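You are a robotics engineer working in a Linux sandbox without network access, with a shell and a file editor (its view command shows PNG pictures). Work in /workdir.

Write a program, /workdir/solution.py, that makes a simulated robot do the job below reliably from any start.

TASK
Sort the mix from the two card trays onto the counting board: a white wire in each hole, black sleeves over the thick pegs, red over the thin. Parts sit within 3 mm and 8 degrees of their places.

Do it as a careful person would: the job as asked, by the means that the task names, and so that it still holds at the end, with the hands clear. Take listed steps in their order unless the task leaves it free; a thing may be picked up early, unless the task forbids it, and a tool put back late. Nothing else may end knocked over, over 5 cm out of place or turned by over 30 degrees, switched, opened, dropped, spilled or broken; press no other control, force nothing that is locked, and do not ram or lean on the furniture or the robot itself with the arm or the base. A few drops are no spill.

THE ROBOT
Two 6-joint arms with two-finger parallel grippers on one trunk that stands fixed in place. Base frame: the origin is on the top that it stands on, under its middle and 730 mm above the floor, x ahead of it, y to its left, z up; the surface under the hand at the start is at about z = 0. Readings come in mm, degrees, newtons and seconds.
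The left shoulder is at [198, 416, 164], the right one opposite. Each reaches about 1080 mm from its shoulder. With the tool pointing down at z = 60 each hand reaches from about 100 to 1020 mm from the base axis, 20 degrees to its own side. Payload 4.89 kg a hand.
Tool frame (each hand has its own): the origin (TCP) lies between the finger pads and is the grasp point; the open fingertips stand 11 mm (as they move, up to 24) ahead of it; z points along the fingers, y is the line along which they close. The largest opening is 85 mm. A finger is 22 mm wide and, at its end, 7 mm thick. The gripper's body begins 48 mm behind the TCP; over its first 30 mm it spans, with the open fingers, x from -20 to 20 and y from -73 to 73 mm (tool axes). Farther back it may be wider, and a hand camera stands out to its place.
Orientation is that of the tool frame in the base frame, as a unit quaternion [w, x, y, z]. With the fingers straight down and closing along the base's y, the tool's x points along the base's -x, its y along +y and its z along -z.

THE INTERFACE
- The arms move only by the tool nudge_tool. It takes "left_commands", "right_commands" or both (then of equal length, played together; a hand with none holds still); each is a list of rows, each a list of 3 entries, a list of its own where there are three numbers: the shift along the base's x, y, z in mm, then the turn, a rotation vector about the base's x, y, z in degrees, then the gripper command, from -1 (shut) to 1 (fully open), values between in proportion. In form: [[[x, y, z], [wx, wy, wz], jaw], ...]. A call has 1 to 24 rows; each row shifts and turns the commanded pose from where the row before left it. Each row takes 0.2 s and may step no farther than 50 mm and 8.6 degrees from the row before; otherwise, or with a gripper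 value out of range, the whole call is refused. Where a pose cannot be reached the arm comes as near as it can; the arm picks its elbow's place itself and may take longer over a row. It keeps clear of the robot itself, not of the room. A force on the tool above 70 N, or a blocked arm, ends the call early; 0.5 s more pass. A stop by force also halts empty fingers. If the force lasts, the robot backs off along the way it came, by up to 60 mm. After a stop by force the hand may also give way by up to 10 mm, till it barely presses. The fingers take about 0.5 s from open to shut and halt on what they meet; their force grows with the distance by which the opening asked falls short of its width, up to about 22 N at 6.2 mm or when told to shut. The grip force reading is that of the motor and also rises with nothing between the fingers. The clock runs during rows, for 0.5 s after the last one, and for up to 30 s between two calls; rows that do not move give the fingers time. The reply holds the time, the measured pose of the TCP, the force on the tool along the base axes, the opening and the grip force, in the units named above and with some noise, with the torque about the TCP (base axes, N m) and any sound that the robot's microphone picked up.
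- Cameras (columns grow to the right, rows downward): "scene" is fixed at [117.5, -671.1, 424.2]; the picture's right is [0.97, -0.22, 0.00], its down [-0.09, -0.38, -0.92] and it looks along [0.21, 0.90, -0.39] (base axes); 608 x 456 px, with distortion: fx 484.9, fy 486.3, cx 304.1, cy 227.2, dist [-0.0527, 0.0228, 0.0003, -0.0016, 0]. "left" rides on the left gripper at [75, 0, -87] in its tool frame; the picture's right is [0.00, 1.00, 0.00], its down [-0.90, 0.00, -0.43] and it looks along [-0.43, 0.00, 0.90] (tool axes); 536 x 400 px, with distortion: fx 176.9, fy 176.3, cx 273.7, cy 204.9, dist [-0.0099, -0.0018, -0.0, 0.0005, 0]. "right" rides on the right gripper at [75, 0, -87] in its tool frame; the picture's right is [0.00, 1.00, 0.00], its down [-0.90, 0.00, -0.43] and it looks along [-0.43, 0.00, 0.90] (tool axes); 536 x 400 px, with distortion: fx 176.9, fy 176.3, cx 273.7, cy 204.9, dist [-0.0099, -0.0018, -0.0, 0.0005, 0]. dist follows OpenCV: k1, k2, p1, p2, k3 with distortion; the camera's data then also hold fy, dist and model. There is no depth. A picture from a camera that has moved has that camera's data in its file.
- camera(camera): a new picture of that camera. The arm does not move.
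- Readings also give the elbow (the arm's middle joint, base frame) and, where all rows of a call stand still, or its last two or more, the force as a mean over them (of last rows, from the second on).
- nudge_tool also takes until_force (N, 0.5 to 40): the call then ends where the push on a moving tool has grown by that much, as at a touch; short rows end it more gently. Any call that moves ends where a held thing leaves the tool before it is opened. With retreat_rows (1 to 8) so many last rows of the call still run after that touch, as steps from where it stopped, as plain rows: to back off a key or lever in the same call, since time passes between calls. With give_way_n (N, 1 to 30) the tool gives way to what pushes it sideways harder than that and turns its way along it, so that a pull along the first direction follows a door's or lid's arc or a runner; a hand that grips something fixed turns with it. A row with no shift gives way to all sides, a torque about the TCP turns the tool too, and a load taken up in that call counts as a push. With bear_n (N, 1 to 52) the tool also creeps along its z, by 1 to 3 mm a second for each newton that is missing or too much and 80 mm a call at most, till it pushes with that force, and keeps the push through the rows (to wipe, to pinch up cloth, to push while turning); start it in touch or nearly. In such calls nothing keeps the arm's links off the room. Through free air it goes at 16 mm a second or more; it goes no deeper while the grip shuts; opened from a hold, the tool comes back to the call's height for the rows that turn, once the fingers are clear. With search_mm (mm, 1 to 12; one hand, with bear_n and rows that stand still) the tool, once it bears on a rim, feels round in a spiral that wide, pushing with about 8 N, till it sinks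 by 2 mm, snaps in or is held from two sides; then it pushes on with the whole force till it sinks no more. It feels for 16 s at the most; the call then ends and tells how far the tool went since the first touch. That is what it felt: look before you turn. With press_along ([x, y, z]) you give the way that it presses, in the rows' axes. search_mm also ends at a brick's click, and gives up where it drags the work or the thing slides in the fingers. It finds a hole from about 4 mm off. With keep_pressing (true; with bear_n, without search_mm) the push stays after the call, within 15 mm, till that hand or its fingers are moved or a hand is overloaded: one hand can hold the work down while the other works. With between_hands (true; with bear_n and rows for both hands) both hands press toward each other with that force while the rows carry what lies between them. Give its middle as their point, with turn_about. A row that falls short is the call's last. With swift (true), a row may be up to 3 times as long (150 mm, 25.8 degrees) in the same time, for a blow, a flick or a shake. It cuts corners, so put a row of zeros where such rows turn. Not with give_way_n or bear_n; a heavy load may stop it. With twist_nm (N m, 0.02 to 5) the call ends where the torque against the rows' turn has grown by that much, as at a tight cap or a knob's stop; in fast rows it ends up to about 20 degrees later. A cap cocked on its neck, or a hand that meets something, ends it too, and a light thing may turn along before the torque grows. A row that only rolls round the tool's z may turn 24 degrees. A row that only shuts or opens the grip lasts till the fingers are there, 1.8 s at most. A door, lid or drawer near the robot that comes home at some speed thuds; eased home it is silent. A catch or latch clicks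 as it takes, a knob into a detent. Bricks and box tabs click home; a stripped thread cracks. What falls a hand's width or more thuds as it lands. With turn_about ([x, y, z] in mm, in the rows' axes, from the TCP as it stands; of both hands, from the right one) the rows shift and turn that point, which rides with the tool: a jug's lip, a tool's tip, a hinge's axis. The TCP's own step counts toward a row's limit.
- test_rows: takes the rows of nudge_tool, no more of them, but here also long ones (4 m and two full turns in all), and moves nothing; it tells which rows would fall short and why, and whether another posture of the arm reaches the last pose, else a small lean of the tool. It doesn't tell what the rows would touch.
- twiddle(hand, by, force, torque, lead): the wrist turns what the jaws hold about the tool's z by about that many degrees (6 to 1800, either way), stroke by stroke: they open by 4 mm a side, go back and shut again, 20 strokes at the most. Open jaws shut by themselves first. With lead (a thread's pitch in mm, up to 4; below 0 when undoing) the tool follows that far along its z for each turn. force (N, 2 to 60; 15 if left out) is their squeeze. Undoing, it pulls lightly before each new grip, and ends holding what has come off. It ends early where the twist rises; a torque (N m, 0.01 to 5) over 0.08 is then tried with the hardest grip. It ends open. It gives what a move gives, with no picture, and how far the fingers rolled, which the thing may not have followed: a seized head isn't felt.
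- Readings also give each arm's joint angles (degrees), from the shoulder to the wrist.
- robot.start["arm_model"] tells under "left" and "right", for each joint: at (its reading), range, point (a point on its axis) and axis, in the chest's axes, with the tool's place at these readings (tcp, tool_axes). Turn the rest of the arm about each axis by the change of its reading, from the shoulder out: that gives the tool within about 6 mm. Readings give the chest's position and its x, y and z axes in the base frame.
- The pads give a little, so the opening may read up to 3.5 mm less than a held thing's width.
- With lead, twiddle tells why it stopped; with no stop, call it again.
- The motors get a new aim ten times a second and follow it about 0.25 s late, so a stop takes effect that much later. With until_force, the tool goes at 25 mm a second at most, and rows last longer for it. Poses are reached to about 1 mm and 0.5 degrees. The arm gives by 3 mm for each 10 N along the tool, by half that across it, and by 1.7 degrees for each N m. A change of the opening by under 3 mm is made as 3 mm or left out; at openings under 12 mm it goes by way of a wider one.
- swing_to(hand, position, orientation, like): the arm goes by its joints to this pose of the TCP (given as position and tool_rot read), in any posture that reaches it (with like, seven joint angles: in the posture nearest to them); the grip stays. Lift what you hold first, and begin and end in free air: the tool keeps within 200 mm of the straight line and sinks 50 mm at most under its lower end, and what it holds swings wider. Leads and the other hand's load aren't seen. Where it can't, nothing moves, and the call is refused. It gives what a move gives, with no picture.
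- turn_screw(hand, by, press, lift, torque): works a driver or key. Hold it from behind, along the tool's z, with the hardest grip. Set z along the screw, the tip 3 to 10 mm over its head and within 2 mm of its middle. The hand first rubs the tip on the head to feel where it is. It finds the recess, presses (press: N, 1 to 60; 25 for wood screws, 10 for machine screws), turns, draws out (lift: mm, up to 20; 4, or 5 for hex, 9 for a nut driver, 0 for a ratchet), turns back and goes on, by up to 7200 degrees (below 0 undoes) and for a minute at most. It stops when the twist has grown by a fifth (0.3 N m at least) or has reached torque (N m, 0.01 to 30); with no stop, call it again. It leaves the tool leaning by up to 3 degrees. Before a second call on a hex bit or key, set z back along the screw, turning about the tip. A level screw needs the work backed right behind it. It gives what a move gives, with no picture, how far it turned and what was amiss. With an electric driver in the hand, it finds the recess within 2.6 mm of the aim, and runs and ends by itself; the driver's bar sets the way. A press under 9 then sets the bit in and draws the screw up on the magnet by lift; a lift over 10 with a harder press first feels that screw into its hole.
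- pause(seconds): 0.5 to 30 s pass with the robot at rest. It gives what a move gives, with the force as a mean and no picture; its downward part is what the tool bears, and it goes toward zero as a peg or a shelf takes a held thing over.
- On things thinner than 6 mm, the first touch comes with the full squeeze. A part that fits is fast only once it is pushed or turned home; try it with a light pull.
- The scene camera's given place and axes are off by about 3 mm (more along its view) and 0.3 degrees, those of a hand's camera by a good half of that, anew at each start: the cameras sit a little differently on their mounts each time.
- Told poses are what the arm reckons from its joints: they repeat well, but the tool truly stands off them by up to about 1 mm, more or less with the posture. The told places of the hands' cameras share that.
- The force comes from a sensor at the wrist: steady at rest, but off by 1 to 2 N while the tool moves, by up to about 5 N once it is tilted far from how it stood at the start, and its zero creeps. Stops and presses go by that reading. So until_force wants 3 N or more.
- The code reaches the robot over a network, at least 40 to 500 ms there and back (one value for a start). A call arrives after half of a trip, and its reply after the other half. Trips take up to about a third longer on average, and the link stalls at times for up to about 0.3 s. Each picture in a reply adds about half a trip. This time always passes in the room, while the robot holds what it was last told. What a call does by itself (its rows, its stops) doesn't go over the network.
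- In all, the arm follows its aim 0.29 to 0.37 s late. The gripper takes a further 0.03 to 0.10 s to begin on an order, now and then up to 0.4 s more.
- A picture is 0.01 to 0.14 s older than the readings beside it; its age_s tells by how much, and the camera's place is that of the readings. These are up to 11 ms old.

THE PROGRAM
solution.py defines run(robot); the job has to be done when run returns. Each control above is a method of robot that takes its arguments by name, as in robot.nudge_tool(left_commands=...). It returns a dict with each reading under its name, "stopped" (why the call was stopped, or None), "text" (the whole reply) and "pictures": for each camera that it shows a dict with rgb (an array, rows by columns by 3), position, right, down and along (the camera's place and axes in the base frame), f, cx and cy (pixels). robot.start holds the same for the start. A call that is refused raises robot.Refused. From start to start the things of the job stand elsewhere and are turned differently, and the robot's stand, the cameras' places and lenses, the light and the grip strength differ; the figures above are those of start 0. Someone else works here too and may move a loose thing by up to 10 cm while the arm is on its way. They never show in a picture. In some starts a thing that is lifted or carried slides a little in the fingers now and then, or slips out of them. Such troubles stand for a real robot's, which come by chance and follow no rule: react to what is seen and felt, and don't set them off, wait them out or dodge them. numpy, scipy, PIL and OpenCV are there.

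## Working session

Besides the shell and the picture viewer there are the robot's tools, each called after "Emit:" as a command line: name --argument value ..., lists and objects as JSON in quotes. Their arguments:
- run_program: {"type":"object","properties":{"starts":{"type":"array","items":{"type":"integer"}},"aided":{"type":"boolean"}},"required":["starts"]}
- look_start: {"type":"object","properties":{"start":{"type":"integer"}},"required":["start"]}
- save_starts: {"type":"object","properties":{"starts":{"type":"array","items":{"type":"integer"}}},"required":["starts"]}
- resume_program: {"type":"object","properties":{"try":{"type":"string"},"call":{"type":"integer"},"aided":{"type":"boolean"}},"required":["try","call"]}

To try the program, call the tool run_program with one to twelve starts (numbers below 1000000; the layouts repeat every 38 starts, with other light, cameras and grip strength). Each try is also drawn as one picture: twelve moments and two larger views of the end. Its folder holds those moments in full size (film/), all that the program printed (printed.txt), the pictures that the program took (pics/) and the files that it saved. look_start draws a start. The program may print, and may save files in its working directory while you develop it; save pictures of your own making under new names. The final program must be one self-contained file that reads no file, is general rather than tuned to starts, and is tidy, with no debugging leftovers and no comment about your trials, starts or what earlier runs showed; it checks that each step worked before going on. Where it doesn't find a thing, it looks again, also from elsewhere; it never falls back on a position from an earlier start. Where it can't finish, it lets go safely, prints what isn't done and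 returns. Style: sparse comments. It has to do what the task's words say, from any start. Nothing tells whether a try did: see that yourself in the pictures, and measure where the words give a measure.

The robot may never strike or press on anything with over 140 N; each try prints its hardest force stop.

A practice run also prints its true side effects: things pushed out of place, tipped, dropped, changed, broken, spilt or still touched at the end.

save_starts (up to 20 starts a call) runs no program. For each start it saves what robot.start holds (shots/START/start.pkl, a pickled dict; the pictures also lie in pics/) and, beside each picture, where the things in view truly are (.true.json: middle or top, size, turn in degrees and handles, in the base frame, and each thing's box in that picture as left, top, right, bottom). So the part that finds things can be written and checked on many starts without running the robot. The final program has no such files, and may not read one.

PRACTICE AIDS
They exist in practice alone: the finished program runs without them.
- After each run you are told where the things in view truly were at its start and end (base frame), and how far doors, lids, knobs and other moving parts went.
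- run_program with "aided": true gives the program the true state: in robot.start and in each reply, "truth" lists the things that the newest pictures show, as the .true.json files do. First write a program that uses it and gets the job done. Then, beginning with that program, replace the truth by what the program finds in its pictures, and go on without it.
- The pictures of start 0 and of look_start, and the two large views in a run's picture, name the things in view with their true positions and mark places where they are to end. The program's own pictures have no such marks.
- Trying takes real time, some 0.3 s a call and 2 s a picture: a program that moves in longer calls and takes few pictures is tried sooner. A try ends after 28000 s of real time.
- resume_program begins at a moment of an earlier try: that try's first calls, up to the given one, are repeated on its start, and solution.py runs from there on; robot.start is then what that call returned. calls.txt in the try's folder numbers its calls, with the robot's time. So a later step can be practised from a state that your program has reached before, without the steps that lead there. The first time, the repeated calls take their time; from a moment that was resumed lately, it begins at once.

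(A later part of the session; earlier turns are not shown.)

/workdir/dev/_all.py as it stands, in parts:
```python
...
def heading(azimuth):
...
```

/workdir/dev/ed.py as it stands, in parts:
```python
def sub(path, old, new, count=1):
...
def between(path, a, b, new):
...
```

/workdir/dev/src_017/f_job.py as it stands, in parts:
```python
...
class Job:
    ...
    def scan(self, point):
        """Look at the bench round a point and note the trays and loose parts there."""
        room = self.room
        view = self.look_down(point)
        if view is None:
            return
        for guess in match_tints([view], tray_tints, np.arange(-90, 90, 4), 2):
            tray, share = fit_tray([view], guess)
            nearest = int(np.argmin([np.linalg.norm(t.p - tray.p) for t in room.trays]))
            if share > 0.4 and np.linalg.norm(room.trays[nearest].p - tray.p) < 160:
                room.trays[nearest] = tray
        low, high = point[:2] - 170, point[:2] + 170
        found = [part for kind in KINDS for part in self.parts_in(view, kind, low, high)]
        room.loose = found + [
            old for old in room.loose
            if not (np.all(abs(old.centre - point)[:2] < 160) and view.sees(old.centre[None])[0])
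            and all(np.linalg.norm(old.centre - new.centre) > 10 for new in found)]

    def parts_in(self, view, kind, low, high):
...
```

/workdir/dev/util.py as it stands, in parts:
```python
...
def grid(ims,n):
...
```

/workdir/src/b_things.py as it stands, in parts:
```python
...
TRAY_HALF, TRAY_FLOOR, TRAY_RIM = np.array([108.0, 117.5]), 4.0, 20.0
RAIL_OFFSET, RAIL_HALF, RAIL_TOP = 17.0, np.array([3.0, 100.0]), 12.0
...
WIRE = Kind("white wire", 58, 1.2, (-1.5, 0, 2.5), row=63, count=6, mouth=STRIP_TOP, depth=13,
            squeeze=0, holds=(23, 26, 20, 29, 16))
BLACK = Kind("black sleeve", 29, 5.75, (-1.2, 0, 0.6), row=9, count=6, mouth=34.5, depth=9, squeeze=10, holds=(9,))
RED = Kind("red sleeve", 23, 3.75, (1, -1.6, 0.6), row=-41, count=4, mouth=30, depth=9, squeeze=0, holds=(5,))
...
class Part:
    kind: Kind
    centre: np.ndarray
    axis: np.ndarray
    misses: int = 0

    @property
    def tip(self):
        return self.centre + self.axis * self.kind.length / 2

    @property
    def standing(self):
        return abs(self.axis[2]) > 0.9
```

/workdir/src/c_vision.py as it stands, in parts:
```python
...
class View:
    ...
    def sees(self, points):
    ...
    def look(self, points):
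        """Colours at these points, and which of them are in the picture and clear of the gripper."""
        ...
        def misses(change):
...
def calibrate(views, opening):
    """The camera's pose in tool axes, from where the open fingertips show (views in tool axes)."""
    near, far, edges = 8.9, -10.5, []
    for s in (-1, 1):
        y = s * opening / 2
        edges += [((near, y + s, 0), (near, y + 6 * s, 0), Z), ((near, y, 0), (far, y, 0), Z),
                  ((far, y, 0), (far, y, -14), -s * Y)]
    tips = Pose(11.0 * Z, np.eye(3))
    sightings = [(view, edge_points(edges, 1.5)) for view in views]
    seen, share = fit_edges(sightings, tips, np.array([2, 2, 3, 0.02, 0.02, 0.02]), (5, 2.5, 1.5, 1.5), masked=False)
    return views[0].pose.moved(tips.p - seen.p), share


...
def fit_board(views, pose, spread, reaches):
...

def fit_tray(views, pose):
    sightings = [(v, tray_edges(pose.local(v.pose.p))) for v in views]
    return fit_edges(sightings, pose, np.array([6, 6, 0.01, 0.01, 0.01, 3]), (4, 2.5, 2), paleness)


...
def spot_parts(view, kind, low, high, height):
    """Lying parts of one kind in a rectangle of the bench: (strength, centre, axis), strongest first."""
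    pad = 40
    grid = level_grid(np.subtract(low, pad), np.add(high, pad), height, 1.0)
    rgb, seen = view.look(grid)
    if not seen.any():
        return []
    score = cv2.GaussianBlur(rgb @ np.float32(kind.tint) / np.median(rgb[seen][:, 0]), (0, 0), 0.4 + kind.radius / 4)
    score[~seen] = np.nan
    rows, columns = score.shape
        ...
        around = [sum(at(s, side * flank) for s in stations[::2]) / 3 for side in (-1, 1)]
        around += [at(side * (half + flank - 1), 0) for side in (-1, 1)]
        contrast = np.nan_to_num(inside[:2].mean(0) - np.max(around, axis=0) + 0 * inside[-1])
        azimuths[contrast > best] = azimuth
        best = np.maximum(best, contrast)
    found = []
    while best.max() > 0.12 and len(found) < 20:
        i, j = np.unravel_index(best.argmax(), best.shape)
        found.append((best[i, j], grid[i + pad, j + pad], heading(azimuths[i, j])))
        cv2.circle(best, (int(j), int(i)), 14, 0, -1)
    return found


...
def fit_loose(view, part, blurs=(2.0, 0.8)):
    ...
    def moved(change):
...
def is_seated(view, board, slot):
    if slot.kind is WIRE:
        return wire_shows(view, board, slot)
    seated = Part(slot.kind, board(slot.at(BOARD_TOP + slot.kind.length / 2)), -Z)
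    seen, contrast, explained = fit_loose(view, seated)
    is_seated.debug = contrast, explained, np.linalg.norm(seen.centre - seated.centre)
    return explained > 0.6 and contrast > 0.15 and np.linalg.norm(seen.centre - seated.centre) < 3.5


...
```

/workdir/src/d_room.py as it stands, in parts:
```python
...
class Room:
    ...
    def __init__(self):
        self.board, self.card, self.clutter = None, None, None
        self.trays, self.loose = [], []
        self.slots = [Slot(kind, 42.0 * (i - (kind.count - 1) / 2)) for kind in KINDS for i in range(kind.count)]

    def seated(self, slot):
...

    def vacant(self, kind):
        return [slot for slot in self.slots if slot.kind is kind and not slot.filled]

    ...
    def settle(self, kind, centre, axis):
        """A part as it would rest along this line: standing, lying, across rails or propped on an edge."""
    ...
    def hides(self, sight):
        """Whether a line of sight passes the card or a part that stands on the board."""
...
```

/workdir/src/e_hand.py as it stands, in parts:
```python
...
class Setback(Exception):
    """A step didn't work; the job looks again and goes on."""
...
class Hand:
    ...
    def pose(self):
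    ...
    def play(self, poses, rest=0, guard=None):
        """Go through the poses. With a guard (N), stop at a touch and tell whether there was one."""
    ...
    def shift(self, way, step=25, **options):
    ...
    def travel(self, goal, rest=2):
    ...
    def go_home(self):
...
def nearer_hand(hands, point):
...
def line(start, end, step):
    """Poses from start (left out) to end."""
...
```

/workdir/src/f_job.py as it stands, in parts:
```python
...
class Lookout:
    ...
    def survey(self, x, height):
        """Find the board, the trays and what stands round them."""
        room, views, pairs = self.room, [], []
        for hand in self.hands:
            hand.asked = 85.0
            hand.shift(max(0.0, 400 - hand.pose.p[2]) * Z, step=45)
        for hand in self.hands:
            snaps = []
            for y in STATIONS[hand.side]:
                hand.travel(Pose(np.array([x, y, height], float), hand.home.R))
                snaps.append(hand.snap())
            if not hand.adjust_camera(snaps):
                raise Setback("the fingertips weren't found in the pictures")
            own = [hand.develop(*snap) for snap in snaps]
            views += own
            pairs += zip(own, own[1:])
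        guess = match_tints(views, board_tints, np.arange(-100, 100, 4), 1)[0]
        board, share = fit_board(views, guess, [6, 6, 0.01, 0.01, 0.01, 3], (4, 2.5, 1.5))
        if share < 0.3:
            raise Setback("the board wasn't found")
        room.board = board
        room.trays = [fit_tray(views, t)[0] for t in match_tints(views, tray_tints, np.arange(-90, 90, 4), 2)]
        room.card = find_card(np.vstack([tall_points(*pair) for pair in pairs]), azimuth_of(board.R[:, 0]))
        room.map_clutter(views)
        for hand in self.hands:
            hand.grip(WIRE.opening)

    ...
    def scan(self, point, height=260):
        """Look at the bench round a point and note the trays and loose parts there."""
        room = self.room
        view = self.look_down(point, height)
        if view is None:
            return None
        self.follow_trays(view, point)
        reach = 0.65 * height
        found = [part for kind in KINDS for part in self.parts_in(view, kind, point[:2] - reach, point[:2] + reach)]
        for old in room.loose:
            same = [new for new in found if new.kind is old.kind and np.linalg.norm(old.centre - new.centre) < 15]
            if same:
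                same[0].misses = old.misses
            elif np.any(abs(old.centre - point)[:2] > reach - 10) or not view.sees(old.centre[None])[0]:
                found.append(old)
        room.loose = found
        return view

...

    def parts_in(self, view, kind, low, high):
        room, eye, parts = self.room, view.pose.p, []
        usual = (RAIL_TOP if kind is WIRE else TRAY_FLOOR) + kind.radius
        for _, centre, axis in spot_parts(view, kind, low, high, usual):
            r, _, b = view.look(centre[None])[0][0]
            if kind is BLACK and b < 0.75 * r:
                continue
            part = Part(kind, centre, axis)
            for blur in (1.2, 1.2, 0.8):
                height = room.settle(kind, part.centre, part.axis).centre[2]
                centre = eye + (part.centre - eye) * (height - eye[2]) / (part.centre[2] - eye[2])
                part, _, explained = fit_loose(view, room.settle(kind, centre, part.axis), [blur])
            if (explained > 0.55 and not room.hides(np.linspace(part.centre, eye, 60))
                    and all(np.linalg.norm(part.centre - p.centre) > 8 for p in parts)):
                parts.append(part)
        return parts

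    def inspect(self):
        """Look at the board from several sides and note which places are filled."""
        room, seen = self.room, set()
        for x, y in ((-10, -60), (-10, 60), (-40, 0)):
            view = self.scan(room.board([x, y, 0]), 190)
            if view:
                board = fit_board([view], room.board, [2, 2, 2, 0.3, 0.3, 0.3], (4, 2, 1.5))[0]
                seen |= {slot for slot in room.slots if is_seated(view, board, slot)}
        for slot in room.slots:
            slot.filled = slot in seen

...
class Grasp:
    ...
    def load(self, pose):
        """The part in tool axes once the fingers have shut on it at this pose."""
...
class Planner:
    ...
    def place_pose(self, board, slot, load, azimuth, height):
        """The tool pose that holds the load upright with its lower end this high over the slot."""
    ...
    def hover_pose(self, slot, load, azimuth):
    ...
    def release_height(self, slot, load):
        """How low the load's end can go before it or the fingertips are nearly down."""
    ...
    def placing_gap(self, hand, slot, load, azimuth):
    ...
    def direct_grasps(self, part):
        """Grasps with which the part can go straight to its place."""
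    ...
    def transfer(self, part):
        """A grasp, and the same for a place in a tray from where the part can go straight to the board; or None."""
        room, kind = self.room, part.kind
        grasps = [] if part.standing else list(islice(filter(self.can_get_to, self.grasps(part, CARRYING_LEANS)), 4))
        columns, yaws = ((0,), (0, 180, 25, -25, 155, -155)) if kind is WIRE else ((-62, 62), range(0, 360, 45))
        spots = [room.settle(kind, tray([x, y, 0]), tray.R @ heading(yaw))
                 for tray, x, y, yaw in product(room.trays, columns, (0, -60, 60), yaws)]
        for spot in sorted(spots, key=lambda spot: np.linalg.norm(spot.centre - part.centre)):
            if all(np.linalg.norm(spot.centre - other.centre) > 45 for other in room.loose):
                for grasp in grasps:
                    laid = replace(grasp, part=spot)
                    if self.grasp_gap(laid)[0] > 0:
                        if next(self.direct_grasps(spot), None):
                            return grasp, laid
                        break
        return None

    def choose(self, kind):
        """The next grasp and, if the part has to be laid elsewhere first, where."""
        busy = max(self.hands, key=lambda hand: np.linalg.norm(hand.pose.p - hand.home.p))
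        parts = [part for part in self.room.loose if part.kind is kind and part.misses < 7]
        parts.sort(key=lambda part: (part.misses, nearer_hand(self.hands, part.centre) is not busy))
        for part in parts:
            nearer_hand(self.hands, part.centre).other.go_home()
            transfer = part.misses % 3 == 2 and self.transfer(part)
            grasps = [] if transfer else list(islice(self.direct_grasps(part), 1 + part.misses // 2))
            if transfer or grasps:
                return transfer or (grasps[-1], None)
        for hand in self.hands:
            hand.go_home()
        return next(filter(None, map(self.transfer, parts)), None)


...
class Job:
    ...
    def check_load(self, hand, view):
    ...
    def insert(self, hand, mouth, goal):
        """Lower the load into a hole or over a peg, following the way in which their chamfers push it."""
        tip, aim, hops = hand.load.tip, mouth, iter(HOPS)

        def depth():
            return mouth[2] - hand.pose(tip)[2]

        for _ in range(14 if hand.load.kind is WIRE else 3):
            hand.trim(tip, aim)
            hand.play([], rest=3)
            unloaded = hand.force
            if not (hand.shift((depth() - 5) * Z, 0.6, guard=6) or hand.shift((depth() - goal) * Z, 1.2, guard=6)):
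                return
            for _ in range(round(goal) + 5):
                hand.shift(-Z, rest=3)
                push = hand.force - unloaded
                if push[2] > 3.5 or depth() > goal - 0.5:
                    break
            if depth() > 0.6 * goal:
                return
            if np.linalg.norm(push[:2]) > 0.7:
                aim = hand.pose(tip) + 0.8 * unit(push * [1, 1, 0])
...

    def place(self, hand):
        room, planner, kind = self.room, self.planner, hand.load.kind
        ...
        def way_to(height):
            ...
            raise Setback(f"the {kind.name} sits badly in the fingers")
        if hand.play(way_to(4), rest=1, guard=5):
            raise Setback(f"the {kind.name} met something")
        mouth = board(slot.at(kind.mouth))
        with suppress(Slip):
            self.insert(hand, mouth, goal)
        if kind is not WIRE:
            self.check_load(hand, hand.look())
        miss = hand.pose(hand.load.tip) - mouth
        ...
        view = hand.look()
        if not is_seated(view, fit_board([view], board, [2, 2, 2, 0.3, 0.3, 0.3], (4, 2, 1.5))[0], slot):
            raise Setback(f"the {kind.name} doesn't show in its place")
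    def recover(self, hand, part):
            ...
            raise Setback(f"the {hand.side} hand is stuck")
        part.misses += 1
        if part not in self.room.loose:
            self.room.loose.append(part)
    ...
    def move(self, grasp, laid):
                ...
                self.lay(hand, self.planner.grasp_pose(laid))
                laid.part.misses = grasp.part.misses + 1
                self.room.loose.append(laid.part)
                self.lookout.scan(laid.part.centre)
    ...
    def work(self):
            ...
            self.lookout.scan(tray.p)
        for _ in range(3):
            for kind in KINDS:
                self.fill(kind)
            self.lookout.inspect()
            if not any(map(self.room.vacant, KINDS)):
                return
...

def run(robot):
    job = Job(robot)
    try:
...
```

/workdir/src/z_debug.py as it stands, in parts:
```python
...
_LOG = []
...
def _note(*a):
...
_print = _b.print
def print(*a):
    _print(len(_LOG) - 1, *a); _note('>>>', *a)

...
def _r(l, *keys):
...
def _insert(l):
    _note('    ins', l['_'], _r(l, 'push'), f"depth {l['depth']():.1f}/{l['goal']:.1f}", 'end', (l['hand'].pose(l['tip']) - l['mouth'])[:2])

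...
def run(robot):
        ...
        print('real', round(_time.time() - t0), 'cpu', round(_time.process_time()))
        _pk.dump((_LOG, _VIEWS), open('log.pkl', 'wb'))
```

```bash
cd /workdir; PYTHONPATH=dev python - <<'E'
from ed import *
p='src/e_hand.py'
sub(p,'''        with suppress(Slip):
            self.play([], rest=4)
''','''        for _ in range(3):
            with suppress(Slip):
                self.play([], rest=4)
                break
''')
sub('src/b_things.py','''    axis: np.ndarray
    misses: int = 0
''','''    axis: np.ndarray
''')
p='src/d_room.py'
sub(p,'self.trays, self.loose = [], []','self.trays, self.loose, self.missed = [], [], []')
sub(p,'    def vacant(','''    def misses(self, part):
        """How often taking a part from about here has gone wrong."""
        return sum(p.kind is part.kind and np.linalg.norm(p.centre - part.centre) < 20 for p in self.missed)

    def vacant(''')
p='src/c_vision.py'
sub(p,"return explained > 0.6 and contrast > 0.15 and np.linalg.norm(seen.centre - seated.centre) < 3.5","""return (explained > 0.55 and contrast > (0.3 if slot.kind is BLACK else 0.15)
            and np.linalg.norm(seen.centre - seated.centre) < 3.5)""")
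p='src/f_job.py'
between(p,'        for old in room.loose:\n            same','        return view','''        room.loose = found + [
            old for old in room.loose
            if (np.any(abs(old.centre - point)[:2] > reach - 10) or not view.sees(old.centre[None])[0])
            and all(np.linalg.norm(old.centre - new.centre) > 12 for new in found)]
''')
between(p,'    def parts_in','    def inspect','''    def parts_in(self, view, kind, low, high):
        room, eye, fits, parts = self.room, view.pose.p, [], []
        usual = (RAIL_TOP if kind is WIRE else TRAY_FLOOR) + kind.radius
        spots = spot_parts(view, kind, low, high, usual)
        if kind is not WIRE:
            upright = replace(kind, length=2 * kind.radius + 4)
            spots += [(centre, -Z) for centre, _ in spot_parts(view, upright, low, high, usual)]
        for centre, axis in spots:
            r, g, b = view.look(centre[None])[0][0]
            if kind is BLACK and b < 0.75 * r or kind is RED and g > 0.62 * r:
                continue
            part = Part(kind, centre, axis)
            for blur in (1.2, 1.2, 0.8):
                height = room.settle(kind, part.centre, part.axis).centre[2]
                centre = eye + (part.centre - eye) * (height - eye[2]) / (part.centre[2] - eye[2])
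                part, contrast, explained = fit_loose(view, room.settle(kind, centre, part.axis), [blur])
            if explained > (0.55 if kind is WIRE else 0.66) and contrast > 0.3:
                fits.append((explained - 0.05 * part.standing, part))
        for _, part in sorted(fits, key=lambda fit: -fit[0]):
            if all(np.linalg.norm(part.centre - p.centre) > 3 + 2 * kind.radius + 3 for p in parts):
                parts.append(part)
        seats = np.array([room.seated(slot).centre for slot in room.slots if slot.kind is kind])
        return [part for part in parts if np.linalg.norm(seats - part.centre, axis=1).min() > 3.5
                and not room.hides(np.linspace(part.centre, eye, 60))]

''')
sub(p,'> 3 + 2 * kind.radius + 3','> kind.radius + 8')
sub('src/c_vision.py','found.append((best[i, j], grid[i + pad, j + pad], heading(azimuths[i, j])))','found.append((grid[i + pad, j + pad], heading(azimuths[i, j])))')
sub('src/c_vision.py','(strength, centre, axis), strongest first','(centre, axis), the clearest first')
between(p,'''        parts = [part for part in self.room.loose if part.kind is kind and part.misses''','        for hand in self.hands:\n            hand.go_home()','''        misses = self.room.misses
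        parts = [part for part in self.room.loose if part.kind is kind and misses(part) < 6]
        parts.sort(key=lambda part: (misses(part), nearer_hand(self.hands, part.centre) is not busy))
        for part in parts:
            nearer_hand(self.hands, part.centre).other.go_home()
            transfer = misses(part) in (2, 4) and self.transfer(part)
            grasps = [] if transfer else list(islice(self.direct_grasps(part), 1 + misses(part)))
            if transfer or grasps:
                return transfer or (grasps[-1], None)
''')
sub(p,'''        part.misses += 1
''','''        self.room.missed.append(replace(part))
''')
sub(p,'''                laid.part.misses = grasp.part.misses + 1
''','')
sub(p,'''            if all(np.linalg.norm(spot.centre - other.centre) > 45 for other in room.loose):''','''            if not room.misses(spot) and all(np.linalg.norm(spot.centre - p.centre) > 45 for p in room.loose):''')
between(p,'    def place(self','        if hand.play(way_to(4)','''    def approach(self, hand):
        """Bring the load over a vacant place. Returns that, the hand's direction and the board as seen from there."""
        room, planner, kind = self.room, self.planner, hand.load.kind
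        for _ in range(3):
            placing = planner.placing(hand, hand.load, hand.pose)
            if placing is None:
                break
            slot, azimuth = placing
            hover = planner.hover_pose(slot, hand.load, azimuth)
            hand.travel(hover, rest=0)
            hand.shift(hover.moved(-15 * Z).p - hand.pose.p, step=5, rest=2)
            view = hand.look()
            self.check_load(hand, view)
            board, share = refit_board(view, room.board)
            if share < 0.4:
                slot.misses += 1
                raise Setback("the board isn't where it was")
            if planner.placing_gap(hand, slot, hand.load, azimuth)[0] > -1:
                return slot, azimuth, board
            hand.shift(15 * Z)
        raise Setback(f"no way to a place for the {kind.name}")

    def place(self, hand):
        planner, kind = self.planner, hand.load.kind
        slot, azimuth, board = self.approach(hand)
        slot.misses += 1
        goal = kind.mouth - planner.release_height(slot, hand.load)
        if goal < 6:
            raise Setback(f"the {kind.name} sits badly in the fingers")
''')
sub(p,'''        if hand.play(way_to(4), rest=1, guard=5):''','''        if hand.play(line(hand.pose, planner.place_pose(board, slot, hand.load, azimuth, kind.mouth + 4), 5), 1, guard=5):''')
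sub(p,'''            hand.shift(hover.moved(-15 * Z).p - hand.pose.p, step=5, rest=2)''','''            hand.play(line(hand.pose, hover.moved(-15 * Z), 5), rest=2)''')
sub(p,'''        with suppress(Slip):
            self.insert(hand, mouth, goal)
        if kind is not WIRE:
''','''        smooth = False
        with suppress(Slip):
            smooth = self.insert(hand, mouth, goal)
        if kind is BLACK or not smooth:
''')
sub(p,'''        """Lower the load into a hole or over a peg, following the way in which their chamfers push it."""''','''        """Lower the load into a hole or over a peg, following their chamfers. Tells whether it met nothing."""''')
sub(p,'for _ in range(14 if hand.load.kind is WIRE else 3):','for attempt in range(14 if hand.load.kind is WIRE else 3):')
sub(p,'''1.2, guard=6)):
                return
''','''1.2, guard=6)):
                return attempt == 0
''')
sub(p,'''            if depth() > 0.6 * goal:
                return
''','''            if depth() > 0.6 * goal:
                return False
''')
sub(p,'''        if not is_seated(view, fit_board([view], board, [2, 2, 2, 0.3, 0.3, 0.3], (4, 2, 1.5))[0], slot):''','''        if not is_seated(view, refit_board(view, board)[0], slot):''')
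sub(p,'''board = fit_board([view], room.board, [2, 2, 2, 0.3, 0.3, 0.3], (4, 2, 1.5))[0]''','''board = refit_board(view, room.board)[0]''')
sub('src/c_vision.py','def fit_tray','''def refit_board(view, pose):
    return fit_board([view], pose, [2, 2, 2, 0.3, 0.3, 0.3], (4, 2, 1.5))


def fit_tray''')
p='src/z_debug.py'
sub(p,"l['_'], _r(l, 'push')","l['attempt'], _r(l, 'push')")
sub(p,"def run(robot):\n    t0","PATIENCE = 14\n\n\ndef run(robot):\n    t0")
sub(p,"def print(*a):\n    _print(len(_LOG) - 1, *a); _note('>>>', *a)","def print(*a):\n    _note('>>>', *a); _print(len(_LOG) - 1, *[str(x).replace('Trying again: ', '') for x in a])")
sub(p,"        _pk.dump((_LOG, _VIEWS), open('log.pkl', 'wb'))","""        _pk.dump([(m, _LOG[m['call']][2]['pictures'][m['side']], _LOG[m['call']][2].get('truth')) for m in _VIEWS], open('views.pkl', 'wb'))
        _pk.dump(([(n, kw, {k: x for k, x in o.items() if k != 'pictures'}, st) for n, kw, o, st in _LOG], _VIEWS), open('log.pkl', 'wb'))""")
E
dev/build.sh; cd dev; time python t18.py 019_start2 019_start3 019_start6; python t9.py "(35,)"
```

```text
1707 solution.py
('black sleeve', np.False_) 1 con[0.4 0.4 0.4 0.4 0.4] ex[0.69 0.69 0.69 0.69 0.69] g/r[0.94 0.94 0.94 0.94 0.94] b/r[0.95 0.95 0.95 0.95 0.95]
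[[6, 120, -390]]
('black sleeve', np.True_) 21 con[0.43 0.43 0.47 0.5  0.5 ] ex[0.81 0.83 0.91 0.94 0.95] g/r[0.99 0.99 1.02 1.03 1.04] b/r[0.98 1.   1.03 1.06 1.06] along[0.05 0.2  0.67 2.21 2.51]
('red sleeve', np.False_) 2 con[0.72 0.72 0.76 0.79 0.79] ex[0.97 0.97 0.98 0.98 0.98] g/r[0.4  0.4  0.41 0.42 0.42] b/r[0.4  0.4  0.41 0.42 0.43]
[[2, 150, -90], [6, 120, -120]]
('red sleeve', np.True_) 24 con[0.57 0.63 0.73 0.87 0.88] ex[0.94 0.95 0.97 0.98 0.98] g/r[0.36 0.37 0.41 0.45 0.46] b/r[0.35 0.36 0.41 0.44 0.45] along[0.02 0.03 0.51 1.41 2.16]
('white wire', np.True_) 18 con[0.69 0.74 0.95 1.11 1.15] ex[0.76 0.79 0.85 0.91 0.91] g/r[0.95 0.95 0.96 0.97 0.98] b/r[0.88 0.89 0.92 0.95 0.96] along[0.01 0.03 0.3  1.17 1.7 ]
35 2 b[138, -83]r-12=>[100, -128](4s) 50
real	1m7.210s
user	1m5.775s
sys	0m1.760s
```

```bash
cd /workdir && ls && wc -l src/*.py && cat dev/build.sh && ls runs
```

```text
__pycache__
dev
pics
runs
shots
solution.py
src
start0
v
  150 src/a_geometry.py
   49 src/b_things.py
  436 src/c_vision.py
  244 src/d_room.py
  164 src/e_hand.py
  519 src/f_job.py
  145 src/z_debug.py
 1707 total
#!/bin/sh
# build.sh [final]
cd /workdir
if [ "$1" = final ]; then cat src/[a-y]_*.py > solution.py; else cat src/[a-z]_*.py > solution.py; fi
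python -m py_compile solution.py && wc -l solution.py
002_start1
004_start0
005_start0
006_start0
007_start0
008_start0
009_start0
009_start1
009_start10
009_start2
009_start3
009_start35
009_start4
009_start5
009_start6
009_start7
009_start8
009_start9
010_start0
011_start0
012_start0
013_start0
014_start0
015_start0
016_start0
017_start0
017_start1
017_start2
017_start3
018_start3
019_start1
019_start2
019_start3
019_start6
```

```bash
cd /workdir && cat src/a_geometry.py src/b_things.py
```

```text
"""Sort wires and sleeves from two card trays onto the counting board."""
from contextlib import suppress
from dataclasses import dataclass, replace
from itertools import islice, product

import cv2
import numpy as np
from scipy import ndimage
from scipy.optimize import least_squares
from scipy.spatial.transform import Rotation
from scipy.special import ndtr

X, Y, Z = np.eye(3)
SIDES = ("left", "right")


def turn(vector):
    return Rotation.from_rotvec(vector, degrees=True).as_matrix()


def turn_between(old, new):
    return Rotation.from_matrix(new @ np.swapaxes(old, -1, -2)).as_rotvec(degrees=True)


def unit(v):
    return v / np.linalg.norm(v, axis=-1, keepdims=True)


def heading(azimuth):
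    return turn(azimuth * Z)[:, 0]


def azimuth_of(v):
    return np.degrees(np.arctan2(v[1], v[0]))


def leaning(azimuth, lean):
    """Tool axes with the fingers leaning toward azimuth; lean > 0 puts the camera underneath."""
    return turn(azimuth * Z) @ turn(-lean * Y) @ np.diag([-1.0, 1.0, -1.0])


@dataclass
class Pose:
    p: np.ndarray
    R: np.ndarray

    def __call__(self, points):
        return np.asarray(points, float) @ self.R.T + self.p

    def local(self, points):
        return (np.asarray(points, float) - self.p) @ self.R

    def moved(self, shift):
        return Pose(self.p + shift, self.R)

    def __matmul__(self, other):
        return Pose(self(other.p), self.R @ other.R)

    def inverse(self):
        return Pose(-self.p @ self.R, self.R.T)

    def nudged(self, change):
        """Shifted by change[:3] and turned about its own origin by change[3:]."""
        return Pose(self.p + change[:3], turn(change[3:]) @ self.R)


def flat(x, y, yaw, z=0.0):
    return Pose(np.array([x, y, z], float), turn(yaw * Z))


# ---------------------------------------------------------------- arm model

SHOULDER = np.array([60.0, -420.0, 164.0])
MIRROR = {"right": np.array([1.0, 1.0, 1.0]), "left": np.array([1.0, -1.0, 1.0])}
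UPPER_ARM, FOREARM, WRIST_SIDE, WRIST_LINK, HAND = 425.0, 392.0, 134.0, 100.0, 242.0
JOINT_RANGE = np.radians([[-160, -50, 15, -55, 20, -171], [160, 100, 157.5, 235, 160, 171]])
PAD_CORNERS = np.array([[11.0, 0, 24], [-11, 0, 24], [-11, 0, -13]])


def inverse(side, pose):
    """Joint angles (elbow up) of a tool pose, or None if it is out of reach."""
    m = MIRROR[side]
    x, z = pose.R[:, 0] * m, pose.R[:, 2] * m
    wrist = pose.p * m - HAND * z - SHOULDER
    radius = np.hypot(*wrist[:2])
    if radius <= WRIST_SIDE:
        return None
    pan = np.arctan2(wrist[1], wrist[0]) - np.arcsin(WRIST_SIDE / radius)
    out, across = np.array([[np.cos(pan), np.sin(pan), 0], [-np.sin(pan), np.cos(pan), 0]])
    pitch = np.arctan2(-z @ out, -z[2])
    link = out * np.cos(pitch) - Z * np.sin(pitch)
    a, b = (wrist - WRIST_LINK * link) @ np.array([out, Z]).T
    cosine = (a * a + b * b - UPPER_ARM**2 - FOREARM**2) / (2 * UPPER_ARM * FOREARM)
    if abs(cosine) >= 1:
        return None
    elbow = np.arccos(cosine)
    lift = np.arctan2(a, b) - np.arctan2(FOREARM * np.sin(elbow), UPPER_ARM + FOREARM * cosine)
    roll = np.arctan2(-x @ np.cross(z, link), -x @ link)
    return np.array([pan, lift, elbow, lift + elbow - pitch, np.arccos(z @ across), roll])


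def in_range(q):
    return q is not None and bool(np.all((q > JOINT_RANGE[0]) & (q < JOINT_RANGE[1])))


def forward(side, q):
    """For rows of joint angles: tool places, tool axes and the centres of the arm's spheres."""
    q = np.atleast_2d(q).T[..., None]
    out = np.cos(q[0]) * X + np.sin(q[0]) * Y
    across = np.cos(q[0]) * Y - np.sin(q[0]) * X
    pitch = q[1] + q[2] - q[3]
    shoulder = SHOULDER + 0 * out
    elbow = shoulder + UPPER_ARM * (np.sin(q[1]) * out + np.cos(q[1]) * Z)
    end = elbow + FOREARM * (np.sin(q[1] + q[2]) * out + np.cos(q[1] + q[2]) * Z)
    link = np.cos(pitch) * out - np.sin(pitch) * Z
    z = np.cos(q[4]) * across - np.sin(q[4]) * (np.cos(pitch) * Z + np.sin(pitch) * out)
    x = -np.cos(q[5]) * link - np.sin(q[5]) * np.cross(z, link)
    bend = end + WRIST_SIDE * across
    wrist = bend + WRIST_LINK * link
    tubes = [(shoulder - 140 * Z, shoulder + 20 * Z),
             (shoulder + 38 * across, shoulder + 158 * across),
             (shoulder + 138 * across, elbow + 138 * across),
             (elbow + 27 * across, elbow + 147 * across),
             (elbow + 7 * across, end + 7 * across),
             (end - 13 * across, bend),
             (bend - 10 * link, wrist + 10 * link),
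             (wrist - 20 * z, wrist + 110 * z)]
    m = MIRROR[side]
    centres = np.concatenate([np.linspace(a, b, n, axis=1) for (a, b), n in zip(tubes, TUBE_COUNTS)], 1)
    return (wrist + HAND * z) * m, np.stack([x * m, np.cross(z * m, x * m), z * m], -1), centres * m


TUBE_COUNTS = [5, 4, 12, 4, 14, 5, 5, 6]
TUBE_RADII = np.repeat([65.0, 60, 52, 56, 40, 41, 41, 41], TUBE_COUNTS)
TUBE = np.repeat(np.arange(8), TUBE_COUNTS)


def hand_spheres(width):
    """Spheres (x, y, z, radius) that cover the nearly shut gripper and its camera, in tool axes."""
    half = width / 2
    finger = [(x, half + y, z, 0.5) for y in (0.5, 6.5) for x, z in
              [(x, 23.5) for x in np.linspace(-10.5, 10.5, 8)]
              + [(x, z) for x in (-10.5, 10.5) for z in (20, 16, 11, 5, -2, -10)]]
    finger += [(x, half + 9, z, 4) for x in (-7, 0, 7) for z in (16, 10, 3, -5)]
    finger += [(x, half + y, -20, 9) for x in (-6, 6) for y in (9, 22)]
    finger += [(x, half + 10, z, 9) for x in (-11, 11) for z in (-36, -50, -65, -80)]
    finger += [(0, y, z, 14) for y, z in ((half + 28, -34), (half / 2 + 38, -47), (half / 2 + 48, -62), (40, -80))]
    body = [(0, 0, -70, 22), (0, 0, -105, 40), (-42, -9, -95, 17), (-42, 9, -95, 17), (-42, 0, -110, 22),
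            (82, 0, -98, 22), (60, 0, -112, 12), (45, 0, -122, 12)]
    return np.array(finger + [(x, -y, z, r) for x, y, z, r in finger] + body, float)


# ---------------------------------------------------------------- the things

BOARD_HALF, BOARD_TOP, STRIP_FRONT, STRIP_TOP = np.array([77.0, 135.0]), 14.0, 49.0, 34.0
LABELS = [(-66.0, -52.0), (-14.0, 0.0)]
TRAY_HALF, TRAY_FLOOR, TRAY_RIM = np.array([108.0, 117.5]), 4.0, 20.0
RAIL_OFFSET, RAIL_HALF, RAIL_TOP = 17.0, np.array([3.0, 100.0]), 12.0
CARD_WIDTH, CARD_DEPTH, CARD_HEIGHT, CARD_LEAN = 420.0, 193.0, 265.0, 28.0


@dataclass(frozen=True)
class Kind:
    name: str
    length: float
    radius: float
    tint: tuple     # colour weights under which it stands out from card and wood
    row: float      # of its places, in board axes
    count: int
    mouth: float    # height of the hole's rim or the peg's tip
    depth: float    # how far past that to put it before letting go
    squeeze: float  # opening to ask for when holding it
    holds: tuple    # distances from its upper end at which to take it

    @property
    def opening(self):
        return 2 * self.radius + 8.5


WIRE = Kind("white wire", 58, 1.2, (-1.5, 0, 2.5), row=63, count=6, mouth=STRIP_TOP, depth=13,
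            squeeze=0, holds=(23, 26, 20, 29, 16))
BLACK = Kind("black sleeve", 29, 5.75, (-1.2, 0, 0.6), row=9, count=6, mouth=34.5, depth=9, squeeze=10, holds=(9,))
RED = Kind("red sleeve", 23, 3.75, (1, -1.6, 0.6), row=-41, count=4, mouth=30, depth=9, squeeze=0, holds=(5,))
KINDS = (WIRE, BLACK, RED)


@dataclass(eq=False)
class Part:
    kind: Kind
    centre: np.ndarray
    axis: np.ndarray

    @property
    def tip(self):
        return self.centre + self.axis * self.kind.length / 2

    @property
    def standing(self):
        return abs(self.axis[2]) > 0.9
```

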